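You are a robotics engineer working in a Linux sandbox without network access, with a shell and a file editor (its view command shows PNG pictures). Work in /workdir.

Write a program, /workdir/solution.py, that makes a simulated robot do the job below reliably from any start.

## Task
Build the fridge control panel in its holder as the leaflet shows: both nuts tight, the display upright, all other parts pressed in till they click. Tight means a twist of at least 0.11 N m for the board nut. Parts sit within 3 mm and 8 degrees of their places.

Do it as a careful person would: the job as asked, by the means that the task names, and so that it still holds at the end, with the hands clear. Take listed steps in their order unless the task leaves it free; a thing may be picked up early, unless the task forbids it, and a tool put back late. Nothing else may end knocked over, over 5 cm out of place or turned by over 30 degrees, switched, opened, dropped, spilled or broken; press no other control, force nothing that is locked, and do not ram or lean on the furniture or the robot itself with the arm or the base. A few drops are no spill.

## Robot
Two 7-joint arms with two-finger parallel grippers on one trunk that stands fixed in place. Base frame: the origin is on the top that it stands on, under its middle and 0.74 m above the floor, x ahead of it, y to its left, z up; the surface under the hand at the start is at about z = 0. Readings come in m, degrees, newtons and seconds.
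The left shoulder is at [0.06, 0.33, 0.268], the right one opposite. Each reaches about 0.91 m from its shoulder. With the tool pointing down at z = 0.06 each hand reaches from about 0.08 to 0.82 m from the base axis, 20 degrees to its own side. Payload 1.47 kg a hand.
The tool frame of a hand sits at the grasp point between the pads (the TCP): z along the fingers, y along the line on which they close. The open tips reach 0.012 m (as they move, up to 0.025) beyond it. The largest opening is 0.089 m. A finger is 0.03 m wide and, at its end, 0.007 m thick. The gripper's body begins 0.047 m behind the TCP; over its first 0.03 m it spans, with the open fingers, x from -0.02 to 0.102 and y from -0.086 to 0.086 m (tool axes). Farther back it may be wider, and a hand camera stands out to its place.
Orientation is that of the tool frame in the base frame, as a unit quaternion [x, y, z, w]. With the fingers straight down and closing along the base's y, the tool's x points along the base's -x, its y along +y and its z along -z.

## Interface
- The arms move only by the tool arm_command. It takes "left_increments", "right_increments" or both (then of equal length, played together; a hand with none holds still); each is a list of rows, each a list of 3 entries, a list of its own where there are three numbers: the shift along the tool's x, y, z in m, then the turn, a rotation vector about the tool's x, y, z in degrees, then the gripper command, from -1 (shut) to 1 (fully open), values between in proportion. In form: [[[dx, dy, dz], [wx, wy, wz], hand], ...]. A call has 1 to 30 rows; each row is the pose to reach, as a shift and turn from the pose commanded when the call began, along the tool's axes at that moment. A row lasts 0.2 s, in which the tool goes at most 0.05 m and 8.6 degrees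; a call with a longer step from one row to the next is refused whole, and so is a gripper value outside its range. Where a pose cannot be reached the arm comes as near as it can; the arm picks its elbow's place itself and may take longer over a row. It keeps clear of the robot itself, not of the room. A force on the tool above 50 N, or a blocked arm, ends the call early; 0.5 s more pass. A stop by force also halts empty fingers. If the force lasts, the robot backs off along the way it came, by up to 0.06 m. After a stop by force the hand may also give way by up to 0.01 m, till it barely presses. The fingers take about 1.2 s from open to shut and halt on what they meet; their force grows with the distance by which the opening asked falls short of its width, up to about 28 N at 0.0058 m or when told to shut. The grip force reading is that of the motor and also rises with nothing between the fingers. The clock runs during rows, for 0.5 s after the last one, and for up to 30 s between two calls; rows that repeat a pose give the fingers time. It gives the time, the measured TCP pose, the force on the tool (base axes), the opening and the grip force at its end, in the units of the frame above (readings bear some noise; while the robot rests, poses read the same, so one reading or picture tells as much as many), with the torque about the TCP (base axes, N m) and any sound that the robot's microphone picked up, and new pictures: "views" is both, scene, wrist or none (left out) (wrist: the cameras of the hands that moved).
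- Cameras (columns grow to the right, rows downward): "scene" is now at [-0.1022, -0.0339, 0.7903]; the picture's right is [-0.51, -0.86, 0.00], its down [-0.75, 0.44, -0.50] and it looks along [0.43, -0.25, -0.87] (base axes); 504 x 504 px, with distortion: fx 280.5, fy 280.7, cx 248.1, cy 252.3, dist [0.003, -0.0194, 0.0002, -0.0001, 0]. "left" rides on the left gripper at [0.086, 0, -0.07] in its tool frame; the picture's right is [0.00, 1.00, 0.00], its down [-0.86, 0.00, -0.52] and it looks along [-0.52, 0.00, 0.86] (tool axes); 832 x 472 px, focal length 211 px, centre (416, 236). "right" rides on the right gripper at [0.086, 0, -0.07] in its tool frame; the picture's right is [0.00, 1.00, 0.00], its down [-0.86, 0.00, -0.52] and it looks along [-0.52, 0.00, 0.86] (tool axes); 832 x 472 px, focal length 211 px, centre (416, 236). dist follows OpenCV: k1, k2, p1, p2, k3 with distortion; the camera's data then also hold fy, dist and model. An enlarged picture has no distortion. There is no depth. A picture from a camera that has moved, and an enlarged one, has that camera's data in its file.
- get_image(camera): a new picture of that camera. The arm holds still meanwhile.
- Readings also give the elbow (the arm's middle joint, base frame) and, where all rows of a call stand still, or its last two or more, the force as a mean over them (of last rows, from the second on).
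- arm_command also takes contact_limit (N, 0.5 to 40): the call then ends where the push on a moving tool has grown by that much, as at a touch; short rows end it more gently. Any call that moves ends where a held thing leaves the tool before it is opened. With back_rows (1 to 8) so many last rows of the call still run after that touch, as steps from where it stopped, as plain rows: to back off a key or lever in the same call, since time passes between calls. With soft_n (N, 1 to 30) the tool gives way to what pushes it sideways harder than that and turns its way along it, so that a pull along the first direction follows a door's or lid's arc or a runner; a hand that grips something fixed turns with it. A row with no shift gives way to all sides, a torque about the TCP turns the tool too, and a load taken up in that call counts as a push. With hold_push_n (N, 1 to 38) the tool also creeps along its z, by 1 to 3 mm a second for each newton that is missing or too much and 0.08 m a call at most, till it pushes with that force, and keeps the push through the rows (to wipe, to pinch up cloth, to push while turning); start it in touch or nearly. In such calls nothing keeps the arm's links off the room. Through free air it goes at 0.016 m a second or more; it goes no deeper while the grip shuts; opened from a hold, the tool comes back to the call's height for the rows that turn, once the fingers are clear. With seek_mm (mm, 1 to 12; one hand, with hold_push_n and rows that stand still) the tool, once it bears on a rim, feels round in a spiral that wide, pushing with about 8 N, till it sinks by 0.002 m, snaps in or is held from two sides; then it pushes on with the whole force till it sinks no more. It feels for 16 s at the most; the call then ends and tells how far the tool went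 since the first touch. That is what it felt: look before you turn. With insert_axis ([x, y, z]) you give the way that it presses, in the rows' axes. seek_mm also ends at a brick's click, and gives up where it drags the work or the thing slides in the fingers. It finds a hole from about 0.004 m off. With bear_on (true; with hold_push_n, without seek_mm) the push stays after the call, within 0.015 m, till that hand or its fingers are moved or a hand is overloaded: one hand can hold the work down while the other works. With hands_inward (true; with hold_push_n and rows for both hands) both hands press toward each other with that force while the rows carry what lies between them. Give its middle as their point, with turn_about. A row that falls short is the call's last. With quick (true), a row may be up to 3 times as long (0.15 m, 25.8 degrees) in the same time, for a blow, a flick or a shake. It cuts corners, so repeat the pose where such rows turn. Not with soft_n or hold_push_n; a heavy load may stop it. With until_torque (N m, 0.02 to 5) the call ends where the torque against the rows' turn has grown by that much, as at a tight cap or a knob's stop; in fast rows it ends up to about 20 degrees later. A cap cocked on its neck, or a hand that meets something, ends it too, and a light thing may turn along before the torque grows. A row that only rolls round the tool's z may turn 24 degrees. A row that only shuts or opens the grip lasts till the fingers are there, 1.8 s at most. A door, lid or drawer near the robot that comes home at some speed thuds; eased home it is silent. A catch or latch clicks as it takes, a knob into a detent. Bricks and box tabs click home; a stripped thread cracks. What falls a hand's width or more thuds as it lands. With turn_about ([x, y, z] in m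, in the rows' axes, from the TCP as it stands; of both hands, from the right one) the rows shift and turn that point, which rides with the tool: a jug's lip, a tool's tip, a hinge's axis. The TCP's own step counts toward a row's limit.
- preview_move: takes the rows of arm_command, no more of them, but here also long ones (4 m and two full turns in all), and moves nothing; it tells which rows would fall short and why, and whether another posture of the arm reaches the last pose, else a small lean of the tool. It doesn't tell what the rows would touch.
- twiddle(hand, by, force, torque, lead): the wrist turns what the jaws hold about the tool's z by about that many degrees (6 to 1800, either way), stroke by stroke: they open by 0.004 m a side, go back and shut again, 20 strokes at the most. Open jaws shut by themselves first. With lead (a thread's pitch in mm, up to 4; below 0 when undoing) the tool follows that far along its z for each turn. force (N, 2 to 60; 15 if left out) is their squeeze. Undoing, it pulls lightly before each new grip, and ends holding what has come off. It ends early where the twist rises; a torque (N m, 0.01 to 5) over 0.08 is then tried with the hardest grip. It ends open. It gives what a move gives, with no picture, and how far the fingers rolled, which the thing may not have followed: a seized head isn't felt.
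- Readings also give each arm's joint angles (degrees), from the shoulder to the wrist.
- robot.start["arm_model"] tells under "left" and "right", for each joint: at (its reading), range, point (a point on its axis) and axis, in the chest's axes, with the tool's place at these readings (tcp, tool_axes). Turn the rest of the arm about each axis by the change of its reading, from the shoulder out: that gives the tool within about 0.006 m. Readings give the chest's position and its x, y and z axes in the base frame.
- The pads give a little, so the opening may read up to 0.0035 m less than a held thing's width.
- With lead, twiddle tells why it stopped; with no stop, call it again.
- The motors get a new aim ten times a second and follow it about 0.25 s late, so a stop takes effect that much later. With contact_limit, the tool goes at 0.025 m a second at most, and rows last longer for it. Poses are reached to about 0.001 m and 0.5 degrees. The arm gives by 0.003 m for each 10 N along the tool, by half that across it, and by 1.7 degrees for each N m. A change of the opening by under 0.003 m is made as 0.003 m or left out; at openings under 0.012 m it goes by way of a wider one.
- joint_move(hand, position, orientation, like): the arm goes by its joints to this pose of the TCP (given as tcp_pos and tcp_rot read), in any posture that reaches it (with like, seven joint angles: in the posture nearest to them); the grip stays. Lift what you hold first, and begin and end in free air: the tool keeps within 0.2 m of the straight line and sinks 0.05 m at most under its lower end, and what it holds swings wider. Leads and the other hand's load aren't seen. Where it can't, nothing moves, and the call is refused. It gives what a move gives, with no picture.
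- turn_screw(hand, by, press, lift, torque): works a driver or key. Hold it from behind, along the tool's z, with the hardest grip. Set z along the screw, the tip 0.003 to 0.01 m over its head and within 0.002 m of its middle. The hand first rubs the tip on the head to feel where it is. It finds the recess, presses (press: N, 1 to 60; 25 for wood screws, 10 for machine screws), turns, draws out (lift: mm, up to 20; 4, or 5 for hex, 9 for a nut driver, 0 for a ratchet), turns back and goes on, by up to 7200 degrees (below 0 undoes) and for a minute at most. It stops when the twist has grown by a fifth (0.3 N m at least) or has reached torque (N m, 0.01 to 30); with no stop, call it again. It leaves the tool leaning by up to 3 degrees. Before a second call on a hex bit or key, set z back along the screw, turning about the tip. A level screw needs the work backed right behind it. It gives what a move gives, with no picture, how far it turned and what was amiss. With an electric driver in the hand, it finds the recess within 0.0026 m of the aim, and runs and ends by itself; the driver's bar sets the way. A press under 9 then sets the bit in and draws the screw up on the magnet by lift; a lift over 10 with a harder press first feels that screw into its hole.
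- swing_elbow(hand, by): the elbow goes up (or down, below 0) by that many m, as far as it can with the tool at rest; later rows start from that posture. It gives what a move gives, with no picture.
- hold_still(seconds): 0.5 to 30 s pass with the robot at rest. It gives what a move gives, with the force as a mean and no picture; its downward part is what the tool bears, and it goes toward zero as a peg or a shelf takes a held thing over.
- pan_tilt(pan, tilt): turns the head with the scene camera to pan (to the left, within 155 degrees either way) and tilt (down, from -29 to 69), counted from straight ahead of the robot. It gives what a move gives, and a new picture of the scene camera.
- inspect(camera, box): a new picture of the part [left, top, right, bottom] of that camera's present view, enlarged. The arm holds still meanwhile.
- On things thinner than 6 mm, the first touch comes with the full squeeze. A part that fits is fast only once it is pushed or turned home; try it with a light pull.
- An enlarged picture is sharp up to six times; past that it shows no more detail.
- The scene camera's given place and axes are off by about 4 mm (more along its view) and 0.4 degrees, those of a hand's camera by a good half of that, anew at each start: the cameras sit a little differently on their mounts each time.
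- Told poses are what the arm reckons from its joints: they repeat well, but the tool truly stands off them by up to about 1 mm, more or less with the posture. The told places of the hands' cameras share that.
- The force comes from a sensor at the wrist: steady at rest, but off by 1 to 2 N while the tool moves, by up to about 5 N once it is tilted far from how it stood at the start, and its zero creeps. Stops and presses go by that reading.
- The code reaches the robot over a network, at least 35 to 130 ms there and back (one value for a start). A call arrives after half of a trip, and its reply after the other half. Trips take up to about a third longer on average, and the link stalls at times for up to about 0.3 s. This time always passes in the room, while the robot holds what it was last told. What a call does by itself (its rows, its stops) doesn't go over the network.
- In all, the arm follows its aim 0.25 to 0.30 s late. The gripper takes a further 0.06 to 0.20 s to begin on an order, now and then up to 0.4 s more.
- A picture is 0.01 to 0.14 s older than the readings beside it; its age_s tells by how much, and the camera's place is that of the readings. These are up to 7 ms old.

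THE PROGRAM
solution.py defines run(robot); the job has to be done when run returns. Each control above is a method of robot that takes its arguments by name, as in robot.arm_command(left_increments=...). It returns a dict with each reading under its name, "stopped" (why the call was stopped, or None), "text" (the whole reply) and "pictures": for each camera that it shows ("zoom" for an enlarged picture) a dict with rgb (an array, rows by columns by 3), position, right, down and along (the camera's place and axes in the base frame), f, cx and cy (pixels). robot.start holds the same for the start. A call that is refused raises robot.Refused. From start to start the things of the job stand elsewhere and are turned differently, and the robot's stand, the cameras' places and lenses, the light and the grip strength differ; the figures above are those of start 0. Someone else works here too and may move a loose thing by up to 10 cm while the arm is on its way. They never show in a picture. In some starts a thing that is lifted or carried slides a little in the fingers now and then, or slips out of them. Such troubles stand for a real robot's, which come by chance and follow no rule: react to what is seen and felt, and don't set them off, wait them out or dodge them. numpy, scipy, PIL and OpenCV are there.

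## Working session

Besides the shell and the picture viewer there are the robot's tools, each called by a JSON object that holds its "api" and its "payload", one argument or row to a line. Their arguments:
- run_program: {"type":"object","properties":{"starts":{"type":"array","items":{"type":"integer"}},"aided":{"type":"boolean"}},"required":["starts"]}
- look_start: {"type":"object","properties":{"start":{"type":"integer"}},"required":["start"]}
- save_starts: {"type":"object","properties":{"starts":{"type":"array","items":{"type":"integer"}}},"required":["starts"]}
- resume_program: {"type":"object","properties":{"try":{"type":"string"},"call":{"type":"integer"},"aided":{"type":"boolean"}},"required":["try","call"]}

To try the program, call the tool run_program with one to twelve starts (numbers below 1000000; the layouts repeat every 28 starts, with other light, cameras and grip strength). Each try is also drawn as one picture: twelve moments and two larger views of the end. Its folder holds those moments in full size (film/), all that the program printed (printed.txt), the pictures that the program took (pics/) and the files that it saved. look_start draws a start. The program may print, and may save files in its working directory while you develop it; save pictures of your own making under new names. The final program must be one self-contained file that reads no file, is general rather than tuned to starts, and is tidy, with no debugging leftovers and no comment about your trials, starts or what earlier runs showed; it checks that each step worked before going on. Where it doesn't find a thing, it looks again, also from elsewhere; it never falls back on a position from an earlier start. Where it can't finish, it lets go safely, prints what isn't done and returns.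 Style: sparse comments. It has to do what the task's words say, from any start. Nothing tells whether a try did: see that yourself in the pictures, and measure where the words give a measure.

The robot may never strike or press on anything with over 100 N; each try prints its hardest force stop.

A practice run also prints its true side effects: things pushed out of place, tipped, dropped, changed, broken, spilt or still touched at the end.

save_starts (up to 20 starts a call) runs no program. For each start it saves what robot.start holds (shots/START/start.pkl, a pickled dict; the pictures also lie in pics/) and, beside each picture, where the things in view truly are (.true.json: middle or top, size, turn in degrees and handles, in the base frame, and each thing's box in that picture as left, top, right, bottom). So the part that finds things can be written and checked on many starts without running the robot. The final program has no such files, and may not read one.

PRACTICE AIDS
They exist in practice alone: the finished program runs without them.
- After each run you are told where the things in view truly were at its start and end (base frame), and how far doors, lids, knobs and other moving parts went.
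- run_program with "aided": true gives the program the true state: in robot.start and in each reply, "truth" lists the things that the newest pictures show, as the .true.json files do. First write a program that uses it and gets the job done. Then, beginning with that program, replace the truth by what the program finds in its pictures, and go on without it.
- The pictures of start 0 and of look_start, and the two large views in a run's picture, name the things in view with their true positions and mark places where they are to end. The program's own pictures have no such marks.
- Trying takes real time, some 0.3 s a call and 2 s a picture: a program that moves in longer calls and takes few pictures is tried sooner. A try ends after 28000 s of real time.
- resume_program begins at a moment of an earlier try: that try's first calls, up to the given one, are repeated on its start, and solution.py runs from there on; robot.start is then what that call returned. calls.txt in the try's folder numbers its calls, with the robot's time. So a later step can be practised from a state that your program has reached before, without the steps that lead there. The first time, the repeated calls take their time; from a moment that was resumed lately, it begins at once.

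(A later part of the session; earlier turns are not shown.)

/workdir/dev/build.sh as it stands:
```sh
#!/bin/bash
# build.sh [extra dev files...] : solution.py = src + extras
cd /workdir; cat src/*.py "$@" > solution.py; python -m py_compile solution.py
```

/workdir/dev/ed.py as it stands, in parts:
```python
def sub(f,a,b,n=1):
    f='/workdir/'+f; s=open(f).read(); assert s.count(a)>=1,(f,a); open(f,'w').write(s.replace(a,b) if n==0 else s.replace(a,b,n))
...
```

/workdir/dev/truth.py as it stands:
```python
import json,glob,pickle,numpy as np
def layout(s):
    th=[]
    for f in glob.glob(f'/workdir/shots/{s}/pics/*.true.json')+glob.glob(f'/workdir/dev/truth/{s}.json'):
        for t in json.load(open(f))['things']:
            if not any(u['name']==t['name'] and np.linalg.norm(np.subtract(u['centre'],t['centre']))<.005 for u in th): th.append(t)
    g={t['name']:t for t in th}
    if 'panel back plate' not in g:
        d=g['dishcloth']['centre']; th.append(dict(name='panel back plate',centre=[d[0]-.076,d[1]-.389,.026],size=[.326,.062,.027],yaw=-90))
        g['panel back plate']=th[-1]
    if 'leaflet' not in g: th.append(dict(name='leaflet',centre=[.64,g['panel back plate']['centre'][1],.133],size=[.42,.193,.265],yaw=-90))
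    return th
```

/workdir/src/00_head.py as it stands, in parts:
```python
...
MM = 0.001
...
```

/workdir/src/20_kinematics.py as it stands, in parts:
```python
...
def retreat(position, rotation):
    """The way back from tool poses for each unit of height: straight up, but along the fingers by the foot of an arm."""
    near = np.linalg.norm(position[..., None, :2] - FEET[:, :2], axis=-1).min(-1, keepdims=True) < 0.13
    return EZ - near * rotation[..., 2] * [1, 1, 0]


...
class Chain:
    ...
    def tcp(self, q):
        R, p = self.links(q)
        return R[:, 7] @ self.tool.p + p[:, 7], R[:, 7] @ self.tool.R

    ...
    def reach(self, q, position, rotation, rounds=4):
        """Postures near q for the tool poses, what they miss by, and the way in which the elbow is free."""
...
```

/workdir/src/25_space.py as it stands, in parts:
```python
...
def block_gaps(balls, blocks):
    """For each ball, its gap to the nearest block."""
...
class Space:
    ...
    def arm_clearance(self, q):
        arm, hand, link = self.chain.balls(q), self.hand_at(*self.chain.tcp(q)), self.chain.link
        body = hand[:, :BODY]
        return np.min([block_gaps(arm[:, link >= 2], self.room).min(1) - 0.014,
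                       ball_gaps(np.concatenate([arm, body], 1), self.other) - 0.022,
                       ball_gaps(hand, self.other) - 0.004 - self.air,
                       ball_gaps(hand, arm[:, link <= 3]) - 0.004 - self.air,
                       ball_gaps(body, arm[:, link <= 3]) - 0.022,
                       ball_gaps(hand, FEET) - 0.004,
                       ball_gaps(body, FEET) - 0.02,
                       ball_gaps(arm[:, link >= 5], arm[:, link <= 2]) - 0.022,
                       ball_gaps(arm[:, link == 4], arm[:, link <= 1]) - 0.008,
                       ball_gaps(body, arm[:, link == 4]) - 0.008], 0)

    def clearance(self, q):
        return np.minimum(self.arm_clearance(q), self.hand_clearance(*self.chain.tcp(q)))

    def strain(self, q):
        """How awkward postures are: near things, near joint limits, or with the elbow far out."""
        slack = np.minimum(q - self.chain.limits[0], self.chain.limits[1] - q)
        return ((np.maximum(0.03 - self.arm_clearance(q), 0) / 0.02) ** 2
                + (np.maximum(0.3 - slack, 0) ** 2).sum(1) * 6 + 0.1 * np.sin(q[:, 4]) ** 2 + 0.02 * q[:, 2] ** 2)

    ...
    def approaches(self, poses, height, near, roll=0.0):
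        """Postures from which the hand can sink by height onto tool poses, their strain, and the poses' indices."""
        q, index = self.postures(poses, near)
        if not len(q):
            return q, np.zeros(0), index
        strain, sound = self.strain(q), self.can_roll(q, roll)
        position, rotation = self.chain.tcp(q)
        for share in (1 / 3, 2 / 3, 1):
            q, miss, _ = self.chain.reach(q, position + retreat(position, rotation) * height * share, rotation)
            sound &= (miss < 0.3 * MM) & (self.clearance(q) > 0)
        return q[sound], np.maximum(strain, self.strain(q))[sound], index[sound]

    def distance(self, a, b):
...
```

```bash
cd /workdir; cat src/50_handling.py
```

```text
# ---------------------------------------------------------------- taking things and putting them down

LEANS = ((0,), (25, -20), (5, -5, 45, -35), (53, 61))
TIPPING = ((0, 58), (180, -32))  # heading and lean
SPARE = 0.013  # by how much the fingers open wider than a thing


def grasp(thing, grip, angles):
    """The tool's pose in the frame of a thing; if it leans, the edge of each pad slopes across the thing."""
    (width, along, tip), (heading, lean) = np.array(grip) * MM, np.radians(angles)
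    R, side = tool_down(heading) @ turn(EY * lean), -np.sign(lean)
    slope = np.tan(abs(lean))
    low = max(min(tip, 3 * MM), tip - min(8 * MM, 0.02 * slope), MM - thing.pose.p[2])
    behind = max((tip - low) / slope, 3.3 * MM) if lean else 0
    corner = (along + side * behind * np.cos(heading), 0, low)
    return Pose(corner - R @ ((0.9 + 15.8 * side) * abs(side) * MM, 0, tip_depth(width)), R)


def alike(a, b):
    """Whether two tool poses put the fingers in the same places."""
    return np.linalg.norm(a.p - b.p) < 0.012 and abs(a.R[:, 1] @ b.R[:, 1]) > 0.95 and a.R[:, 2] @ b.R[:, 2] > 0.98


@dataclass
class Way:
    """A way to take a thing: the postures above it and above its target, and the grasp after a turn that keeps its look."""
    first: np.ndarray
    last: np.ndarray
    label: Pose
    grasp: Pose


class Handler(Bench):
    def __init__(self, robot):
        super().__init__(robot)
        self.held = self.hold = self.origin = None
        self.hold_score = 0.0
        self.last_seen, self.failed = {}, []

    @property
    def panel(self):
        return [thing for thing in self.things if thing.fitted]

    def ceiling(self, skip=None):
        """A height that clears all things on the bench."""
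        blocks = [block for thing in self.known([skip or self.held]) for block in thing.blocks()]
        return max((block.pose.p[2] + np.abs(block.pose.R[2]) @ block.half for block in blocks), default=0) + 0.012

    def grip_space(self, thing, foot):
        """The free space of the hand round a thing whose foot is at the given height."""
        skip = [thing, self.fuse_rest] if thing is self.fuse else [thing]
        return self.space(self.active, skip + (self.panel if foot > 0.015 else []), thing.width + SPARE)

    def over(self, thing, tools, foot, near):
        """Postures above tool poses at which the thing's foot is at the given height, their cost and the poses' indices."""
        roll = 0.5 if thing.kind is NUT and foot > 0.02 else 0.0
        return self.grip_space(thing, foot).approaches(tools, max(self.ceiling(thing) - foot, 0.025), near, roll)

    def cramped(self, thing, tools):
        """How little room the open fingers have at tool poses."""
        fingers = hand_balls(thing.width + SPARE)[BODY:]
        balls = np.array([np.c_[tool(fingers[:, :3]), fingers[:, 3]] for tool in tools])
        gaps = block_gaps(balls, [block for other in self.known([thing, self.fuse_rest]) for block in other.blocks()])
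        gaps = np.minimum(gaps, np.maximum(self.clutter.gap(balls) - balls[..., 3], balls[..., 2] - 0.016))
        return np.clip(1 - gaps.min(1) / 0.008, 0, 1.5) ** 2

    def ways(self, thing, angles, targets):
        """Ways in which the active arm can take a thing and bring it to one of the targets, the best first."""
        arm, kind = self.active, thing.kind
        grasps = [grasp(thing, thing.grip, each) for each in angles]
        labels = [Pose(R=turn(EZ * yaw)) for yaw in np.linspace(0, 2 * np.pi, kind.turns or 24, endpoint=False)]
        picks = [thing.pose @ label @ each for each in grasps for label in labels]
        first, cost, i = self.over(thing, picks, thing.pose.p[2], arm.joints)
        if not len(first) or not targets:
            return []
        last, end_cost, j = self.over(thing, [target @ each for each in grasps for target in targets], targets[0].p[2],
                                      first[cost.argmin()])
        space = self.space(arm)
        cost = cost + self.cramped(thing, picks)[i] + 0.2 * space.distance(first, arm.joints)
        cost[np.array([any(alike(pick, tool) for tool in self.failed) for pick in picks])[i]] = np.inf
        cost = cost[:, None] + end_cost + 0.8 * space.distance(first[:, None], last)
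        cost[(i // len(labels))[:, None] != j // len(targets)] = np.inf
        return [Way(first[a], last[cost[a].argmin()], labels[i[a] % len(labels)], grasps[i[a] // len(labels)])
                for a in np.argsort(cost.min(1, initial=np.inf)) if np.isfinite(cost[a]).any()]

    def stages(self, thing):
        """Poses in which a thing may be put down for a new grip."""
        if thing.kind.long or thing is self.fuse and self.origin:
            return [self.origin]
        return [Pose.flat(*spot, yaw) for spot in self.free_spots(thing, 3) for yaw in np.arange(6) * np.pi / 3]

    def handy_stages(self, thing):
        """The stages, for a fallen thing only those from which it can be tipped."""
        stages = self.stages(thing)
        if not thing.kind.tipping:
            return stages
        tools = [stage @ grasp(thing, thing.kind.tipping, angles) for stage in stages for angles in TIPPING]
        _, cost, index = self.over(thing, tools, 0, self.active.joints)
        return [stages[i] for i in np.unique(index[cost < cost.min(initial=9) + 0.5] // len(TIPPING))]

    def lose(self, thing, why):
        self.last_seen[thing], thing.pose = thing.pose.p, None
        raise Trouble(f'the {thing.kind.name} {why}')

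    def sight(self, thing):
        """Measures a loose thing from above."""
        kind, before = thing.kind, thing.pose
        view = self.close_view(self.active, before(kind.corners(0.02)), [thing, self.fuse_rest])
        pose, fit = best_fit([view], kind, [before] if kind.long else lies(kind, before), 5 * MM)
        if fit.score < 0.45:
            self.lose(thing, 'is not where it was')
        turned = wrap(pose.yaw - before.yaw, 2 * np.pi / max(kind.turns, 1))
        thing.pose = Pose(pose.p, turn(EZ * (before.yaw + turned - pose.yaw)) @ pose.R)
        if kind is BOARD and pose.tilt < 0.14:
            thing.pose = Pose(pose.p, pose.R @ turn(EX * -np.arcsin(pose.R[2, 1])))
        if np.linalg.norm(pose.p - before.p) > 0.012 or abs(turned) > 0.3:
            raise Trouble(f'the {kind.name} has moved')

    def holding(self):
        return self.held is not None and -4.5 * MM < self.active.opening - self.held.width < 3 * MM

    def check_hold(self):
        self.held.pose = self.active.tool @ self.hold
        if not self.holding():
            raise Trouble(f'the {self.held.kind.name} is not in the fingers')

    def take(self, thing, way):
        """Picks up the thing that the hand is above."""
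        arm, kind = self.active, thing.kind
        self.sight(thing)
        goal = thing.pose @ way.label @ way.grasp
        if self.grip_space(thing, thing.pose.p[2]).hand_clearance(goal.p[None], goal.R[None]) < -MM:
            raise Trouble(f'the {kind.name} needs another grip')
        self.failed.append(goal)
        back = retreat(goal.p, goal.R)
        arm.settle(goal.shifted(back * 0.018))
        if arm.sink(0.018, 0.003, 5, back) > 1.5 * MM:
            raise Trouble(f'the fingers do not get round the {kind.name}')
        arm.set_grip(0)
        self.held, self.hold, self.hold_score, self.origin = thing, way.grasp.inv(), 0.0, thing.pose @ way.label
        self.check_hold()
        self.failed.pop()
        arm.shift(back * max(self.ceiling() - thing.pose.p[2], 0.025), 0.01)
        self.check_hold()

    def bring(self, targets, near):
        """Carries the held thing to above one of the targets, and returns that one."""
        arm, thing = self.active, self.held
        if not targets:
            raise Trouble(f'there is no room for the {thing.kind.name}')
        postures, cost, index = self.over(thing, [target @ self.hold.inv() for target in targets], targets[0].p[2], near)
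        half = np.array(thing.kind.size[:2]) * MM / 2 + 3 * MM
        load = Block.between((*-half, 0), (*half, max(thing.kind.height, 0.02)), self.hold).balls(0.01)
        space = self.space(arm, [thing], load=load, air=0.004)
        order = np.argsort(cost + space.distance(postures, near))
        return targets[index[order[self.travel(arm, space, postures[order], self.check_hold)]]]

    def release(self, spare=SPARE):
        arm = self.active
        arm.set_grip(self.held.width + spare)
        self.held = None

    def rise(self):
        arm = self.active
        lowest = self.held.pose.p[2] if self.held else arm.tool.p[2] - 0.032
        if lowest < self.ceiling() - 2 * MM:
            arm.shift(retreat(arm.tool.p, arm.tool.R) * (self.ceiling() - lowest), 0.01)

    def set_down(self, target):
        arm, thing = self.active, self.held
        arm.settle((target @ self.hold.inv()).shifted(EZ * 0.01))
        arm.sink(0.026, 0.0015, 2)
        self.check_hold()
        self.release()
        self.rise()

    def put_down(self, near):
        thing = self.held
        target = self.bring(self.handy_stages(thing), near)
        self.set_down(target)
        thing.pose = target

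    def approach(self, thing, targets, before):
        """Takes a hand to above a thing; returns the way to take it, and whether that suits the targets."""
        kind = thing.kind
        options = [(self.right, kind.tipping, TIPPING)] * bool(kind.tipping)
        options += [(arm, grip, list(itertools.product((0, 180), leans)))
                    for arm in (self.right, self.left) for leans in LEANS[kind is FUSE:] for grip in kind.grips]
        for index, (arm, thing.grip, angles) in enumerate(options):
            direct = index == 0 or kind.long or kind is FUSE
            self.use(arm)
            ways = self.ways(thing, angles, targets if direct else self.handy_stages(thing))
            if not ways:
                continue
            try:
                before(ways[0])
                arm.set_grip(thing.width + SPARE)
                return ways[self.travel(arm, self.space(arm, air=0.005), [way.first for way in ways])], direct
            except NoWay:
                continue
        self.failed.clear()
        raise Trouble(f'the {kind.name} is out of reach')

    def fetch(self, thing, targets, before=lambda way: None):
        """Takes a thing in a grip that suits its targets, if need be by way of a free spot, and brings it above one."""
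        for _ in range(2):
            way, direct = self.approach(thing, targets, before)
            self.take(thing, way)
            if direct:
                return self.bring(targets, way.last)
            self.put_down(way.last)
        raise Trouble(f'the {thing.kind.name} is hard to get at')

    def tip_over(self, thing):
        """Gives a fallen thing a quarter turn: from upside down onto its side, or from there upright."""
        forms, turned = FORMS[thing.kind.name], quarter_turns(thing.kind, 1)
        target = self.fetch(thing, [(stage @ turned).shifted(EZ * 0.012) for stage in self.stages(thing)])
        self.set_down(target)
        stand = target @ turned.inv()
        thing.kind = forms[forms.index(thing.kind) - 1]
        thing.pose = Pose.flat(*stand.p[:2], 0, stand.yaw + np.pi / 2 * (thing.kind is forms[0]))

    def recover(self):
        """Leaves the hand empty and above the things."""
        arm, thing = self.active, self.held
        if thing:
            thing.pose = arm.tool @ self.hold
        if self.holding():
            self.rise()
            self.put_down(arm.joints)
            return
        if thing:
            self.last_seen[thing], thing.pose = thing.pose.p, None
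            self.release()
        self.rise()
```

```bash
cd /workdir; cat src/60_job.py; cat dev/spy.py dev/logwrap.py
```

```text
# ---------------------------------------------------------------- the job

NUT_WIDTH, NUT_OPENING = 0.02, 0.0255
PITCH = 0.8 * MM
SWEEP = 36  # degrees; a wider stroke would take the fingers into the parts on the board
TWIST = 0.18  # N m


@dataclass
class Seat:
    """Where a part belongs on its base, in mm: the place along it and the height of the part's foot when home.

    proud: how much higher it stands when merely put in. rim: how much higher it stands if it has missed.
    pin: the shape of a pin that it goes onto, and the height of that shape.
    """
    base: Thing
    along: float
    height: float
    proud: float
    rim: float
    pin: tuple = None

    @property
    def pose(self):
        return self.base.pose @ Pose((self.along * MM, 0, self.height * MM))


class Builder(Handler):
    def __init__(self, robot):
        super().__init__(robot)
        self.seats = {self.board: Seat(self.holder, 0, 26, 0, 9),
                      self.nuts[0]: Seat(self.board, STUDS[1], 2.5, 5.5, 10, (STUD, 2)),
                      self.nuts[1]: Seat(self.board, STUDS[0], 2.5, 5.5, 10, (STUD, 2)),
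                      self.fuse: Seat(self.board, -98, 9, 4, 8),
                      self.buzzer: Seat(self.board, -32, 3, 2, 5),
                      self.relay: Seat(self.board, -62, 3, 2, 5),
                      self.display: Seat(self.board, 12, 3, 2, 5),
                      self.cover: Seat(self.holder, 0, 18, 1, 5.3),
                      **{cap: Seat(self.cover, along, 28, 1, 6, (STEM, 34)) for cap, along in zip(self.caps, KEYS)}}

    def heard(self, sound):
        return sum(sound in each for each in self.link.sounds)

    def measure_plate(self, way):
        """A long part hides its seat, so the empty hand looks at that first, from where it will be with the part."""
        arm, plate = self.active, self.holder.pose
        arm.set_grip(FULL_OPENING)
        self.travel(arm, self.space(arm, air=0.005), [way.last])
        arm.settle(arm.tool.shifted(plate.R[:, 0] * 0.035 * np.sign(plate.R[:, 0] @ arm.tool.R[:, 0]) + EZ * 0.015))
        shape = NUT_PAIR if self.board.fitted else PLATE
        view = self.close_view(arm, plate(HOLDER.corners()), self.panel)
        pose, fit = fit_pose([view], shape, plate, LEVEL, (0.003, 0.003, 0.001, 0.01),
                             [(4 * MM, 0.7 * MM)] * 2 + [(0, 1), (0.015, 0.005)])
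        if fit.score < 0.35:
            raise Trouble('the back plate is not in sight')
        self.holder.pose = Pose.flat(*pose.p[:2], 0, pose.yaw)

    def measure_hold(self, view):
        """Finds the held thing in a view and returns its pose."""
        kind, pose = self.held.kind, view.tool @ self.hold
        if kind.long:
            pose, fit = fit_pose([view], kind.shape, pose, FREE, (0.004, 0.001, 0.001, 0.01, 0.03, 0.01),
                                 [(8 * MM, MM), (0, 1), (0, 1), (0, 1), (0.06, 0.008), (0, 1)], Pose.flat(*pose.p, pose.yaw),
                                 reach=np.array([2, 1.2, 0.7, 0.5]) * MM)
        else:
            pose, fit = fit_pose([view], kind.shape, pose, FLAT, (0.003, 0.0005, 0.01 if kind.turns else 1e-6),
                                 [(5 * MM, 0.5 * MM), (0, 1), (0, 1)], Pose.flat(*pose.p, pose.yaw))
        if fit.score < 0.35:
            raise Trouble(f'the {kind.name} has slid in the fingers')
        hold = view.tool.inv() @ pose
        if fit.score > self.hold_score - 0.1 or np.linalg.norm(hold.p - self.hold.p) > 1.5 * MM:
            self.hold, self.hold_score = hold, fit.score
        return view.tool @ self.hold

    def aim(self, seat, pin):
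        """Looks at the held part and its seat; returns the tool pose that brings it home, and the pin's offset."""
        thing, base = self.held, seat.base
        self.check_hold()
        points = np.vstack([seat.pose(thing.kind.corners(0.025)), thing.pose(thing.kind.corners(0.005))])
        view = self.close_view(self.active, points, [thing, base, self.holder])
        view = view.behind([(thing.kind.shape, self.measure_hold(view))])
        if not thing.kind.long:
            pose, fit = fit_pose([view], base.kind.shape, base.pose, FLAT, (0.003, 0.003, 0.005), [(3 * MM, 0.6 * MM)] * 2 + [(0, 1)])
            if fit.score < 0.35:
                raise Trouble(f'the place of the {thing.kind.name} is not in sight')
            base.pose = pose
        if seat.pin and pin is None:
            expected = base.pose @ Pose((seat.along * MM, 0, seat.pin[1] * MM))
            pose, fit = fit_pose([view], seat.pin[0], expected, (0, 1), (0.001, 0.001), [(1.6 * MM, 0.4 * MM)] * 2,
                                 reach=(0.7 * MM, 0.5 * MM))
            pin = (pose.p - expected.p) * (fit.score > 0.5)
        pin = np.zeros(3) if pin is None else pin
        return seat.pose.shifted(pin) @ self.hold.inv(), pin

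    def lower(self, seat):
        """Puts the held part into its seat, where it is left in the grip."""
        arm, thing = self.active, self.held
        hover = (max(seat.rim, 13 * thing.kind.long) + 4) * MM
        goal, pin = self.aim(seat, None)
        for shift in ((0, 0), (0, 0), (1, 0), (-1, 0), (0, 1), (0, -1)):
            arm.settle(goal.shifted(EZ * hover))
            goal, pin = self.aim(seat, pin)
            arm.settle(goal.shifted(EZ * hover + seat.pose.R @ (*shift, 0) * MM))
            above = arm.sink(hover + MM, 0.001, 3) - MM
            self.check_hold()
            if above < (seat.proud + seat.rim) / 2 * MM:
                return
            arm.shift(EZ * (hover - above), 0.004)
        raise Trouble(f'the {thing.kind.name} does not go into its place')

    def push(self, forces):
        """Pushes harder and harder; tells whether something clicked home."""
        arm, before = self.active, self.heard('snap')
        start = arm.tool.p
        for force in forces:
            arm.rest(6, hold_push_n=force)
            if self.heard('snap') > before:
                break
            if np.linalg.norm((arm.tool.p - start)[:2]) > 5 * MM:
                break
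        arm.shift(EZ * (force * 0.3 - 0.5) * MM)
        return self.heard('snap') > before

    def touch(self, thing, seat):
        """Puts the shut fingers on a part in its seat; returns by how much it stands above its home."""
        arm = self.active
        self.rise()
        arm.set_grip(0)
        top = seat.pose((-0.03 * thing.kind.long, 0, thing.kind.height + tip_depth(0)))
        headings = seat.pose.yaw + np.array([0, np.pi]) + np.pi / 2 * (thing is self.fuse)
        tools = [Pose(top, tool_down(heading)) for heading in headings]
        space = self.space(arm, self.panel + [thing])
        postures, cost, index = space.approaches(tools, self.ceiling() - top[2] + 0.032, arm.joints)
        order = np.argsort(cost + space.distance(postures, arm.joints))
        tool = tools[index[order[self.travel(arm, self.space(arm), postures[order])]]]
        hover = (seat.rim + 3) * MM
        arm.settle(tool.shifted(EZ * hover))
        return arm.sink(hover + 2 * MM, 0.001, 2) - 2 * MM

    def stroke(self, end, pace, torque):
        """Takes a new grip of a nut and turns it up to a tool pose; tells whether the twist rose by torque before that."""
        arm, down = self.active, EZ * MM
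        back, forth = (np.r_[np.arange(step, SWEEP, step), SWEEP, SWEEP] for step in (18, pace))
        arm.command([(0 * EZ, 0 * EZ, NUT_OPENING), *((-down, -EZ * angle, NUT_OPENING) for angle in back), (-down, -EZ * SWEEP, 0)])
        if arm.opening < NUT_WIDTH - 4.5 * MM:
            raise Trouble('the nut has come off its stud')
        stopped = arm.command([(down, EZ * angle, 0) for angle in forth], until_torque=torque)['stopped']
        if stopped:
            arm.set_grip(NUT_OPENING)
            arm.settle(end)
        return bool(stopped)

    def tighten(self, end, free):
        """Turns a nut, briskly for the first free degrees, till it has borne the twist twice; tells whether it has."""
        stops = 0
        for turned in range(0, free + 1200, SWEEP):
            pace, torque = (2, TWIST) if stops else (18 if turned < free else 6, 0.1)
            stops = stops + 1 if self.stroke(end, pace, torque) else 0
            if stops == 3:
                break
        self.active.set_grip(NUT_OPENING)
        return stops == 3

    def screw(self, nut, seat):
        """Runs a nut that sits on its stud down and tightens it."""
        arm = self.active
        arm.move(arm.tool @ Pose(R=turn(EZ * np.radians(SWEEP / 2))))
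        end = arm.tool.shifted(EZ * (seat.pose.p[2] + 4.5 * MM + tip_depth(NUT_WIDTH) - arm.tool.p[2]))
        self.release(NUT_OPENING - NUT_WIDTH)
        above = seat.proud * MM
        for _ in range(3):
            arm.settle(end)
            tight = self.tighten(end, int(max(above - 1.4 * MM, 0) / PITCH * 360))
            above = self.touch(nut, seat)
            if tight and above < 1.8 * MM:
                return
            self.rise()
            arm.set_grip(NUT_OPENING)
            arm.settle(end.shifted(EZ * 0.02))
        raise GiveUp('a nut does not get tight')

    def press(self, thing, seat):
        """Presses a part home with the finger tips."""
        above = self.touch(thing, seat)
        if above > (seat.proud + seat.rim + 2) / 2 * MM:
            thing.pose = seat.pose.shifted(EZ * min(above, seat.rim * MM))
            raise Trouble(f'the {thing.kind.name} sits askew')
        if not self.push((12, 20, 28, 37)):
            thing.pose = seat.pose.shifted(EZ * seat.proud * MM)
            raise Trouble(f'the {thing.kind.name} does not click')

    def confirm(self, thing, seat):
        """Checks in a picture that a part is in its seat."""
        self.rise()
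        kind = thing.kind
        view = self.close_view(self.active, seat.pose(kind.corners(0.02)), [thing, seat.base, self.holder])
        pose, fit = refine([view], kind, seat.pose, 3 * MM)
        if fit.score < 0.35 or np.linalg.norm(pose.p - seat.pose.p) > 4.5 * MM or pose.tilt > 0.03:
            thing.pose = pose
            raise Trouble(f'the {kind.name} does not sit in its place')
        thing.pose = Pose.flat(*pose.p[:2], seat.pose.p[2], pose.yaw)

    def fit(self, thing):
        seat, kind = self.seats[thing], thing.kind
        self.fetch(thing, [seat.pose], self.measure_plate if kind.long else lambda way: None)
        self.lower(seat)
        if kind is NUT:
            self.screw(thing, seat)
        elif kind is BOARD:
            self.release()
        else:
            clicked = kind is not FUSE and self.push((9, 16))
            self.release(0.008)
            if not clicked:
                self.press(thing, seat)
        thing.pose = seat.pose
        self.confirm(thing, seat)
        thing.fitted = True

    def build(self):
        self.prepare()
        for thing in self.seats:
            for _ in range(8):
                try:
                    self.recover()
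                    if not thing.pose:
                        self.search(thing, self.last_seen.get(thing))
                    self.fit(thing)
                    break
                except Trouble as trouble:
                    print(f'Trying again: {trouble}.')
            else:
                raise GiveUp(f'the {thing.kind.name} could not be fitted')

    def withdraw(self):
        """Lets go safely and takes the hand clear."""
        arm = self.active
        try:
            self.recover()
            self.park(arm)
        except Trouble:
            if self.holding():
                arm.sink(max(self.held.pose.p[2], 0) + 0.005, 0.003, 2)
                self.release()
                arm.shift(EZ * 0.05)


def run(robot):
    builder = Builder(robot)
    try:
        builder.build()
        print('The panel is built.')
    except (GiveUp, Trouble) as reason:
        left = ', '.join(thing.kind.name for thing in builder.seats if not thing.fitted)
        print(f'Stopped, because {reason}. Not fitted: {left}.')
    builder.withdraw()


# ---- dev trace
import sys as _sys, time as _time
np.set_printoptions(precision=1,suppress=True,linewidth=200)
_TR=open('trace.txt','w'); _S={'b':None,'truth':[],'n':0,'t':0}
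_NAMES={'holder':'panel back plate','board':'circuit board','cover':'panel cover','display':'number display','nut':'board nut','orange cap':'orange key cap','blue cap':'blue key cap','green cap':'green key cap'}
def _say(*a): print(f"{_S['n']:4d} t{_S['t']:.0f}",*a,file=_TR,flush=True)
def _truth(kind,pose):
    ts=[t for t in _S['truth'] if t['name']==_NAMES.get(kind.name,kind.name)]
    if not ts: return ''
    c=pose((0,0,.013 if kind is BOARD else kind.height/2)); t=min(ts,key=lambda t:np.linalg.norm(c-t['centre']))
    ey=wrap(np.degrees(pose.yaw)-t['yaw'],360/kind.turns) if kind.turns and 'yaw' in t else 0
    return f" TRUE err{(c-t['centre'])*1e3} yaw{ey:.1f} tilt{t.get('tilt')} z{t.get('foot_top_z')}"
_call=Link.call
def _c(s,name,**k):
    _S['n']+=1
    if _S['n']>1400 or _S['t']>2600: raise SystemError('dev budget')
    try: r=_call(s,name,**k)
    except Refusal as e: _say('REFUSED',str(e)[:300]); raise
    _S['t']=r.get('time',_S['t'])
    if r.get('truth'): _S['truth']=r['truth']
    if r.get('stopped') and 'as was asked' not in r['stopped'] and 'torque grew' not in r['stopped']: _say('STOP',name,r['stopped'][:200])
    if r.get('heard'): _say('HEARD',r['heard'])
    for l in r.get('text','').split('\n'):
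        if any(w in l for w in ('leant','fell short','falls short','bumped','touched','slid','slip')): _say('TEXT',l[:200])
    return r
Link.call=_c
_fp=fit_pose
def fit_pose(views,shape,pose,*a,**k):
    p,f=_fp(views,shape,pose,*a,**k); who=_sys._getframe(1).f_code.co_name
    if who in ('measure_plate','measure_hold','aim'):
        kind=[q for q in (BOARD,COVER,FUSE,DISPLAY,RELAY,BUZZER,NUT,*CAPS) if q.shape is shape]; d=pose.step_to(p)
        _say('  fit',who,kind[0].name if kind else 'pin/plate',f's{f.score:.2f} n{f.count} d{d[:3]@Pose.flat(0,0,0,pose.yaw).R*1e3} r{np.degrees(d[3:]@Pose.flat(0,0,0,pose.yaw).R)}',_truth(kind[0],p) if kind else '')
    return p,f
def _wrap(cls,name,show):
    f=getattr(cls,name)
    def g(s,*a,**k):
        try: r=f(s,*a,**k)
        except Exception as e:
            if not getattr(e,'_said',0): e._said=1; _say('RAISE',name,type(e).__name__,e)
            raise
        if show: _say(name,show(s,r,*a))
        return r
    setattr(cls,name,g)
_bf=best_fit
def best_fit(views,kind,poses,slack):
    p,f=_bf(views,kind,poses,slack)
    if _sys._getframe(1).f_code.co_name!='find': _say('  best',kind.name,f's{f.score:.2f} m{f.share(MARK):.2f} n{f.count} d{(p.p-poses[0].p)*1e3} tilt{np.degrees(p.tilt):.1f}',_truth(kind,p))
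    return p,f
_rf=refine
def refine(views,kind,pose,slack):
    p,f=_rf(views,kind,pose,slack)
    if _sys._getframe(1).f_code.co_name=='confirm': _say('  refine',kind.name,f's{f.score:.2f} n{f.count} d{(p.p-pose.p)*1e3} tilt{np.degrees(p.tilt):.1f}',_truth(kind,p))
    return p,f
_wrap(Bench,'survey',lambda s,r:' '.join(f"{t.kind.name}{t.pose.p*1e3 if t.pose else None}" for t in s.things)+f' wall{s.wall:.3f} leaflet{s.leaflet.p*1e3}')
_wrap(Bench,'search',lambda s,r,t,*a:f'{t.kind.name} {t.pose.p*1e3}'+_truth(t.kind,t.pose))
_wrap(Handler,'take',lambda s,r,t,*a:f'== {t.kind.name} {s.active.side} o{s.active.opening*1e3:.1f} lean{180-np.degrees(s.active.tool.tilt):.0f} q{np.degrees(s.active.joints).round()}')
_wrap(Handler,'put_down',lambda s,r,*a:'')
_wrap(Handler,'recover',None)
_wrap(Builder,'touch',lambda s,r,*a:f'{r*1e3:.1f}')
_wrap(Builder,'push',lambda s,r,*a:f"{r} {a}")
_wrap(Builder,'screw',lambda s,r,*a:f"{r}")
_wrap(Builder,'fit',None)
_wrap(Builder,'build',None)
_wrap(Arm,'sink',lambda s,r,*a:f"{r*1e3:.1f} of {a[0]*1e3:.0f} F{s.reading('contact_force')}")
_st=Builder.stroke
def _stroke(s,end,pace,torque,*a):
    sweep=SWEEP; r=_st(s,end,pace,torque,*a); b=_S.get('turn',0); _S['turn']=b+sweep; m=s.active.reading('moment')[2]; z=''
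    if _S['truth'] and (r or pace<5 or b//1000!=(b+sweep)//1000):
        s.active.look(s.active.tool(NUT.corners(.02))); z=min((t for t in _S['truth'] if t['name']=='board nut'),key=lambda t:np.linalg.norm(s.active.tool.p-t['centre']),default={}); z=(z.get('foot_top_z'),z.get('tilt'),z.get('yaw'))
    if r or pace<5 or z: _say('stroke',pace,torque,r,'sum',_S['turn'],'Mz',m,z)
    return r
Builder.stroke=_stroke
_sc=Builder.screw
def _screw(s,*a): _S['turn']=0; return _sc(s,*a)
Builder.screw=_screw
class Logged:
    def __init__(s,robot):
        s._r=robot; s.start=robot.start; s.Refused=robot.Refused; s.log=[('start',{},s._strip(robot.start))]
    def _strip(s,r):
        o={k:v for k,v in r.items() if k!='pictures'}
        o['pictures']={c:{a:b for a,b in p.items() if a!='rgb'} for c,p in (r.get('pictures') or {}).items()}
        return o
    def __getattr__(s,n):
        f=getattr(s._r,n)
        def g(**kw):
            try: r=f(**kw)
            except s.Refused as e:
                s.log.append((n,kw,{'refused':str(e)})); raise
            s.log.append((n,kw,s._strip(r))); return r
        return g
_run=run
def run(robot):
    import pickle
    L=Logged(robot)
    try: _run(L)
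    finally: pickle.dump(L.log,open('log.pkl','wb'))
```

```bash
cd /workdir; cat dev/rp.py dev/e24.py dev/ed.py dev/pall.sh; cat dev/p1.py; ls runs | tail -40 | tr '\n' ' '
```

```text
# replay helper: B,L=replay('019_start2') runs prepare() on the logged replies; view(B,L,k) gives the view of call k
from common import *
class Fake:
    class Refused(Exception): pass
    def __init__(s,L): s.L=L; s.start=L[0][2]; s.k=0
    def __getattr__(s,n):
        def g(**kw):
            if n=='inspect':
                s.k+=1
                while s.L[s.k][0]!='inspect': s.k+=1
                last=[r for _,_,r in s.L[:s.k] if 'right_tcp_pos' in r][-1]
                return {**last,**s.L[s.k][2]}
            j=s.k+1
            while s.L[j][0]!='inspect': j+=1
            return {**[r for _,_,r in s.L[:j] if 'right_tcp_pos' in r][-1],'stopped':None}
        return g
def replay(d):
    f=f'/tmp/rp_{d}.pkl'; L=loadlog('/workdir/runs/'+d)
    for c,p in L[0][2]['pictures'].items():
        if 'rgb' not in p: p['rgb']=np.asarray(Image.open(glob.glob(f'/workdir/runs/{d}/pics/*_{c}.png')[0]).convert('RGB')) if glob.glob(f'/workdir/runs/{d}/pics/*_{c}.png') else np.zeros((472,832,3),np.uint8)
    B=Builder(Fake(L)); B.go=lambda *a:None
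    B.prepare()
    return B,L
def view(B,L,k):
    while L[k][0]!='inspect': k-=1
    B.link.readings.update([r for _,_,r in L[:k] if 'right_tcp_pos' in r][-1])
    return getattr(B,L[k][1]['camera']).view(L[k][2]['pictures']['zoom'])
def truth(L,k,name):
    return [t for t in [r for _,_,r in L[:k+1] if r.get('truth')][-1]['truth'] if t['name']==name]


def run(robot):
    B=Builder(robot); B.prepare()
    def shots(th,tag):
        arm=B.right; arm.set_grip(.045); done=0
        for hd in (None,180,90,-90,0):
            if hd is not None:
                if done>1: break
                try: B.go(arm,[Pose(th.pose.p+EZ*z,tool_down(np.radians(hd))) for z in (.085,.11)])
                except Trouble as e: continue
                done+=1
            arm.look(th.pose(th.kind.corners(.03)))
            t=min(_S['truth'],key=lambda t:np.linalg.norm(th.pose.p-t['centre']))
            print(tag,th.kind.name,'call',_S['n'],th.pose.p*1e3,round(np.degrees(th.pose.yaw)),t['name'],t['centre'],t.get('yaw'),t.get('tilt'))
        th.pose=Pose.flat(*t['centre'][:2],0,th.pose.yaw)
    B.sight=lambda th:None
    for th in ((B.caps[0],B.buzzer,B.nuts[0]) if B.holder.pose.p[1]>-.19 else (B.relay,B.display)):
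        kind=th.kind; F=FORMS[kind.name]
        try:
            th.kind=replace(F[2]); FORMS[kind.name]=(F[0],F[1],th.kind); th.pose=th.pose@Pose(R=turn(EZ*np.pi/2))
            B.tip_over(th); shots(th,'lying')
            B.tip_over(th); th.kind=F[2]; FORMS[kind.name]=F; th.pose=th.pose@Pose(R=turn(-EZ*np.pi/2)); shots(th,'inverted')
            B.tip_over(th); shots(th,'lying2')
            B.tip_over(th); shots(th,'upright')
        except Trouble as e: print('TROUBLE',kind.name,e); B.recover()
def sub(f,a,b,n=1):
    f='/workdir/'+f; s=open(f).read(); assert s.count(a)>=1,(f,a); open(f,'w').write(s.replace(a,b) if n==0 else s.replace(a,b,n))
def between(f,a,b,new):
    f='/workdir/'+f; s=open(f).read(); i=s.index(a); j=s.index(b,i+1) if b else len(s); open(f,'w').write(s[:i]+new+s[j:])
cd /workdir; (python dev/p1.py 0 2 4 6 8 10 12 14 16 18 20 22 24 26 > /tmp/pa.txt 2>&1 &  python dev/p1.py 1 3 5 7 9 11 13 15 17 19 21 23 25 27 > /tmp/pb.txt 2>&1; wait); cat /tmp/pa.txt /tmp/pb.txt | sed -E 's/ [a-z]+:[0-9]+\+[0-9]+//g' | grep -v " no " | grep " "
# offline planner test: which tier does each part need, per layout
from common import *
from truth import layout
import time
from d1 import NAMES
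class R: pass
def world(s):
    r=R(); r.start=pickle.load(open(f'/workdir/shots/{s}/start.pkl','rb')); B=Builder(r); T=layout(s); used=[]
    for th in B.things:
        ts=[t for t in T if t['name']==NAMES.get(th.kind.name,th.kind.name) and not any(t is u for u in used)]
        if not ts: print(s,'no',th.kind.name); continue
        t=ts[0]; used.append(t); z=0 if th.kind not in (BOARD,FUSE) else (.012 if th.kind is FUSE else max(t['centre'][2]-.013,0))
        th.pose=Pose.flat(*t['centre'][:2],z,np.radians(t['yaw']))
    t=[t for t in T if t['name']=='leaflet'][0]; B.leaflet=Pose.flat(*t['centre'][:2],0,np.radians(t['yaw']))@Pose((0,-.095,0))
    B.wall=B.holder.pose.p[1]-.35; B.furnish()
    B.clutter=Clutter.__new__(Clutter); B.clutter.low=np.zeros(2); B.clutter.gaps=np.ones((2,2))
    def put(arm,q,opening=None):
        p,Rm=(v[0] for v in arm.chain.tcp(q[None])); B.link.readings.update({arm.side+'_tcp_pos':p,arm.side+'_tcp_rot':Rotation.from_matrix(Rm).as_quat(),arm.side+'_joint angles':np.degrees(q)}); B.n+=1
    B.n=0
    for a in (B.left,B.right):
        a.swing=lambda q,a=a:put(a,q)
    return B
if __name__=='__main__':
  for s in map(int,sys.argv[1:]):
    B=world(s); B.use(B.right); out=[]; t0=time.time()
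    for th,seat in B.seats.items():
        if not th.pose: th.pose=seat.pose; th.fitted=True; continue
        kind=th.kind; tag='NONE'
        for arm,leans,th.grip in itertools.product((B.right,B.left),LEANS[kind is FUSE:],kind.grips):
            direct=kind.long or kind is FUSE or (arm is B.right and leans==LEANS[0]); B.use(arm)
            ways=B.ways(th,list(itertools.product((0,180),leans)),[seat.pose] if direct else B.stages(th))
            if ways:
                w=ways[0]; B.link.readings[arm.side+'_opening']=th.width+SPARE; B.n=0
                try:
                    w=ways[B.travel(arm,B.space(arm,air=.005),[w.first for w in ways])]; n1=B.n; B.n=0
                    B.held,B.hold=th,w.grasp.inv(); B.link.readings[arm.side+'_opening']=th.width
                    B.bring([seat.pose] if direct else B.stages(th),w.last); B.held=None
                    tag=('' if arm is B.right else 'LEFT')+('' if leans==LEANS[kind is FUSE] else f'L{leans[0]}')+('f' if abs(w.first[4])>1.6 else '')+('F' if abs(w.last[4])>1.6 else '')+('' if th.grip==kind.grips[0] else f'G{th.grip[1]}')+f':{n1}+{B.n}'
                except Trouble as e: tag='ERR '+str(e); B.held=None
                break
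        out.append(f'{kind.name[:4]}{tag}'); th.pose=seat.pose; th.fitted=True
    print(s,round(time.time()-t0),' '.join(out),flush=True)
017_start22 017_start3 017_start6 018_start28 018_start29 018_start30 018_start31 018_start32 018_start33 018_start34 018_start35 018_start36 018_start37 018_start38 018_start39 019_start1 019_start11 019_start2 019_start20 019_start25 019_start6 020_start1 020_start2 020_start56 020_start59 020_start6 020_start63 020_start69 020_start70 020_start73 020_start75 020_start80 020_start82 021_start70 022_start80 023_start6 024_start16 024_start6 025_start16 025_start6 
```

```bash
cd /workdir; cat dev/common.py; python - <<'E'
import sys; sys.path.insert(0,'dev')
from ed import *
f='src/25_space.py'
sub(f,"block_gaps(arm[:, link >= 2], self.room).min(1) - 0.014,","block_gaps(arm[:, link >= 2], self.room).min(1) - 0.014 - 0.008 * np.minimum(q[:, 2] ** 2, 3),")
sub(f,"0.1 * np.sin(q[:, 4]) ** 2 + 0.02 * q[:, 2] ** 2)","0.1 * np.sin(q[:, 4]) ** 2 + 0.08 * q[:, 2] ** 2)")
sub(f,'''        position, rotation = self.chain.tcp(q)
        for share in (1 / 3, 2 / 3, 1):
            q, miss, _ = self.chain.reach(q, position + retreat(position, rotation) * height * share, rotation)
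            sound &= (miss < 0.3 * MM) & (self.clearance(q) > 0)
''','''        position, rotation = self.chain.tcp(q)
        for share in (1 / 3, 2 / 3, 1):
            before = q
            q, miss, _ = self.chain.reach(q, position + retreat(position, rotation) * height * share, rotation)
            sound &= (miss < 0.3 * MM) & (self.clearance(q) > 0) & (np.abs(q - before)[:, :3].max(1) < 2.5 * height)
''')
E
dev/build.sh; (bash dev/pall.sh > /tmp/pall.txt 2>&1 &) ; cat runs/025_start6/printed.txt | head -50; cat runs/025_start16/printed.txt | head -40
```

```text
import sys,glob,os,pickle,json
sys.path.insert(0,'/workdir/dev')
from logs import *
from PIL import Image
for _f in sorted(glob.glob('/workdir/src/*.py')): exec(compile(open(_f).read(),_f,'exec'),globals())
np.set_printoptions(precision=4,suppress=True,linewidth=200)
def bright(rgb): return (255*(rgb/255.)**0.7).astype(np.uint8)
def draw(fit,view,k=1,im=None):
    if im is None: im=cv2.resize(bright(view.rgb),None,fx=k,fy=k,interpolation=cv2.INTER_CUBIC)
    for s,h in zip(fit.sightings,fit.hits):
        if s.view is view:
            for p,ok in zip(s.pixels(fit.x),h):
                cv2.circle(im,tuple(np.rint(((p+0.5)*k-0.5)*16).astype(int).tolist()),12,(0,255,255) if ok>0.3 else (255,0,0),-1,cv2.LINE_AA,4)
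    return im
def tile(ims,cols,out,scale=1):
    w=max(i.shape[1] for i in ims); h=max(i.shape[0] for i in ims)
    S=np.zeros((h*((len(ims)+cols-1)//cols),w*cols,3),np.uint8)
    for k,i in enumerate(ims): S[k//cols*h:k//cols*h+i.shape[0],k%cols*w:k%cols*w+i.shape[1]]=i
    if scale!=1: S=cv2.resize(S,None,fx=scale,fy=scale,interpolation=cv2.INTER_AREA)
    Image.fromarray(S).save(out)
def ortho(view,pose,z,u0,u1,v0,v1,s=6,grid=10):
    U,V=np.meshgrid(np.arange(u0,u1,1/s),np.arange(v1,v0,-1/s))
    m=view.project(pose(np.stack([U,V,U*0+z],-1)*MM)).astype(np.float32)
    im=bright(cv2.remap(view.rgb,m,None,cv2.INTER_CUBIC))
    if grid:
        for k in range(int(np.ceil(u0/grid)),int(u1/grid)+1):
            x=int(round((k*grid-u0)*s)); cv2.putText(im,str(k*grid),(x+2,12),0,0.4,(255,255,0))
            for j in range(int(np.ceil(v0/grid)),int(v1/grid)+1):
                cv2.circle(im,(x,int(round((v1-j*grid)*s))),1,(255,0,255),-1)
    return im
def loadpic(f):
    j=json.load(open(f.replace('.png','.json'))); j={k:(np.array(v) if isinstance(v,list) else v) for k,v in j.items()}
    j['rgb']=np.asarray(Image.open(f).convert('RGB')); j['file']=f; return j
lying orange cap call 48 [ 350. -431.    0.] 60 orange key cap [0.348, -0.423, 0.008] -177.0 91
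TROUBLE orange cap the right arm was stopped on its way
lying buzzer call 91 [ 450. -431.    0.] 120 buzzer [0.449, -0.428, 0.008] 31.0 90
inverted buzzer call 133 [ 430. -401.    0.] 120 buzzer [0.428, -0.401, 0.009] -27.0 180
inverted buzzer call 141 [ 430. -401.    0.] 120 buzzer [0.428, -0.401, 0.009] -27.0 180
inverted buzzer call 144 [ 430. -401.    0.] 120 buzzer [0.428, -0.401, 0.009] -27.0 180
lying2 buzzer call 162 [ 400. -421.    0.] 120 buzzer [0.398, -0.416, 0.008] -150.0 90
lying2 buzzer call 169 [ 400. -421.    0.] 120 buzzer [0.398, -0.416, 0.008] -150.0 90
lying2 buzzer call 173 [ 400. -421.    0.] 120 buzzer [0.398, -0.416, 0.008] -150.0 90
TROUBLE buzzer there is no free way for the right arm
lying nut call 227 [ 400. -211.    0.] 120 board nut [0.391, -0.196, 0.006] 103.0 180
lying nut call 231 [ 400. -211.    0.] 120 board nut [0.391, -0.196, 0.006] 103.0 180
lying nut call 233 [ 400. -211.    0.] 120 board nut [0.391, -0.196, 0.006] 103.0 180
TROUBLE nut the nut is not in the fingers
lying relay call 47 [ 290. -471.    0.] 60 relay [0.291, -0.47, 0.01] 148.0 90
lying relay call 50 [ 290. -471.    0.] 60 relay [0.291, -0.47, 0.01] 148.0 90
lying relay call 54 [ 290. -471.    0.] 60 relay [0.291, -0.47, 0.01] 148.0 90
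inverted relay call 95 [ 340. -481.    0.] 60 relay [0.341, -0.48, 0.009] 150.0 180
lying2 relay call 110 [ 360. -451.    0.] 60 relay [0.361, -0.45, 0.01] -30.0 90
lying2 relay call 114 [ 360. -451.    0.] 60 relay [0.361, -0.45, 0.01] -30.0 90
lying2 relay call 117 [ 360. -451.    0.] 60 relay [0.361, -0.45, 0.01] -30.0 90
upright relay call 152 [ 380. -421.    0.] -150 relay [0.382, -0.42, 0.009] 30.0 0
upright relay call 158 [ 380. -421.    0.] -150 relay [0.382, -0.42, 0.009] 30.0 0
upright relay call 161 [ 380. -421.    0.] -150 relay [0.382, -0.42, 0.009] 30.0 0
lying display call 177 [350.  29.   0.] 180 number display [0.351, 0.029, 0.012] 90.0 90
lying display call 182 [350.  29.   0.] 180 number display [0.351, 0.029, 0.012] 90.0 90
lying display call 184 [350.  29.   0.] 180 number display [0.351, 0.029, 0.012] 90.0 90
inverted display call 202 [320.  49.   0.] 0 number display [0.32, 0.049, 0.01] -90.0 180
inverted display call 205 [320.  49.   0.] 0 number display [0.32, 0.049, 0.01] -90.0 180
inverted display call 207 [320.  49.   0.] 0 number display [0.32, 0.049, 0.01] -90.0 180
lying2 display call 223 [350.  29.   0.] 60 number display [0.351, 0.029, 0.012] 150.0 90
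lying2 display call 226 [350.  29.   0.] 60 number display [0.351, 0.029, 0.012] 150.0 90
lying2 display call 228 [350.  29.   0.] 60 number display [0.351, 0.029, 0.012] 150.0 90
upright display call 248 [320.  49.   0.] 30 number display [0.321, 0.048, 0.009] 30.0 0
upright display call 252 [320.  49.   0.] 30 number display [0.321, 0.048, 0.009] 30.0 0
upright display call 254 [320.  49.   0.] 30 number display [0.321, 0.048, 0.009] 30.0 0
```

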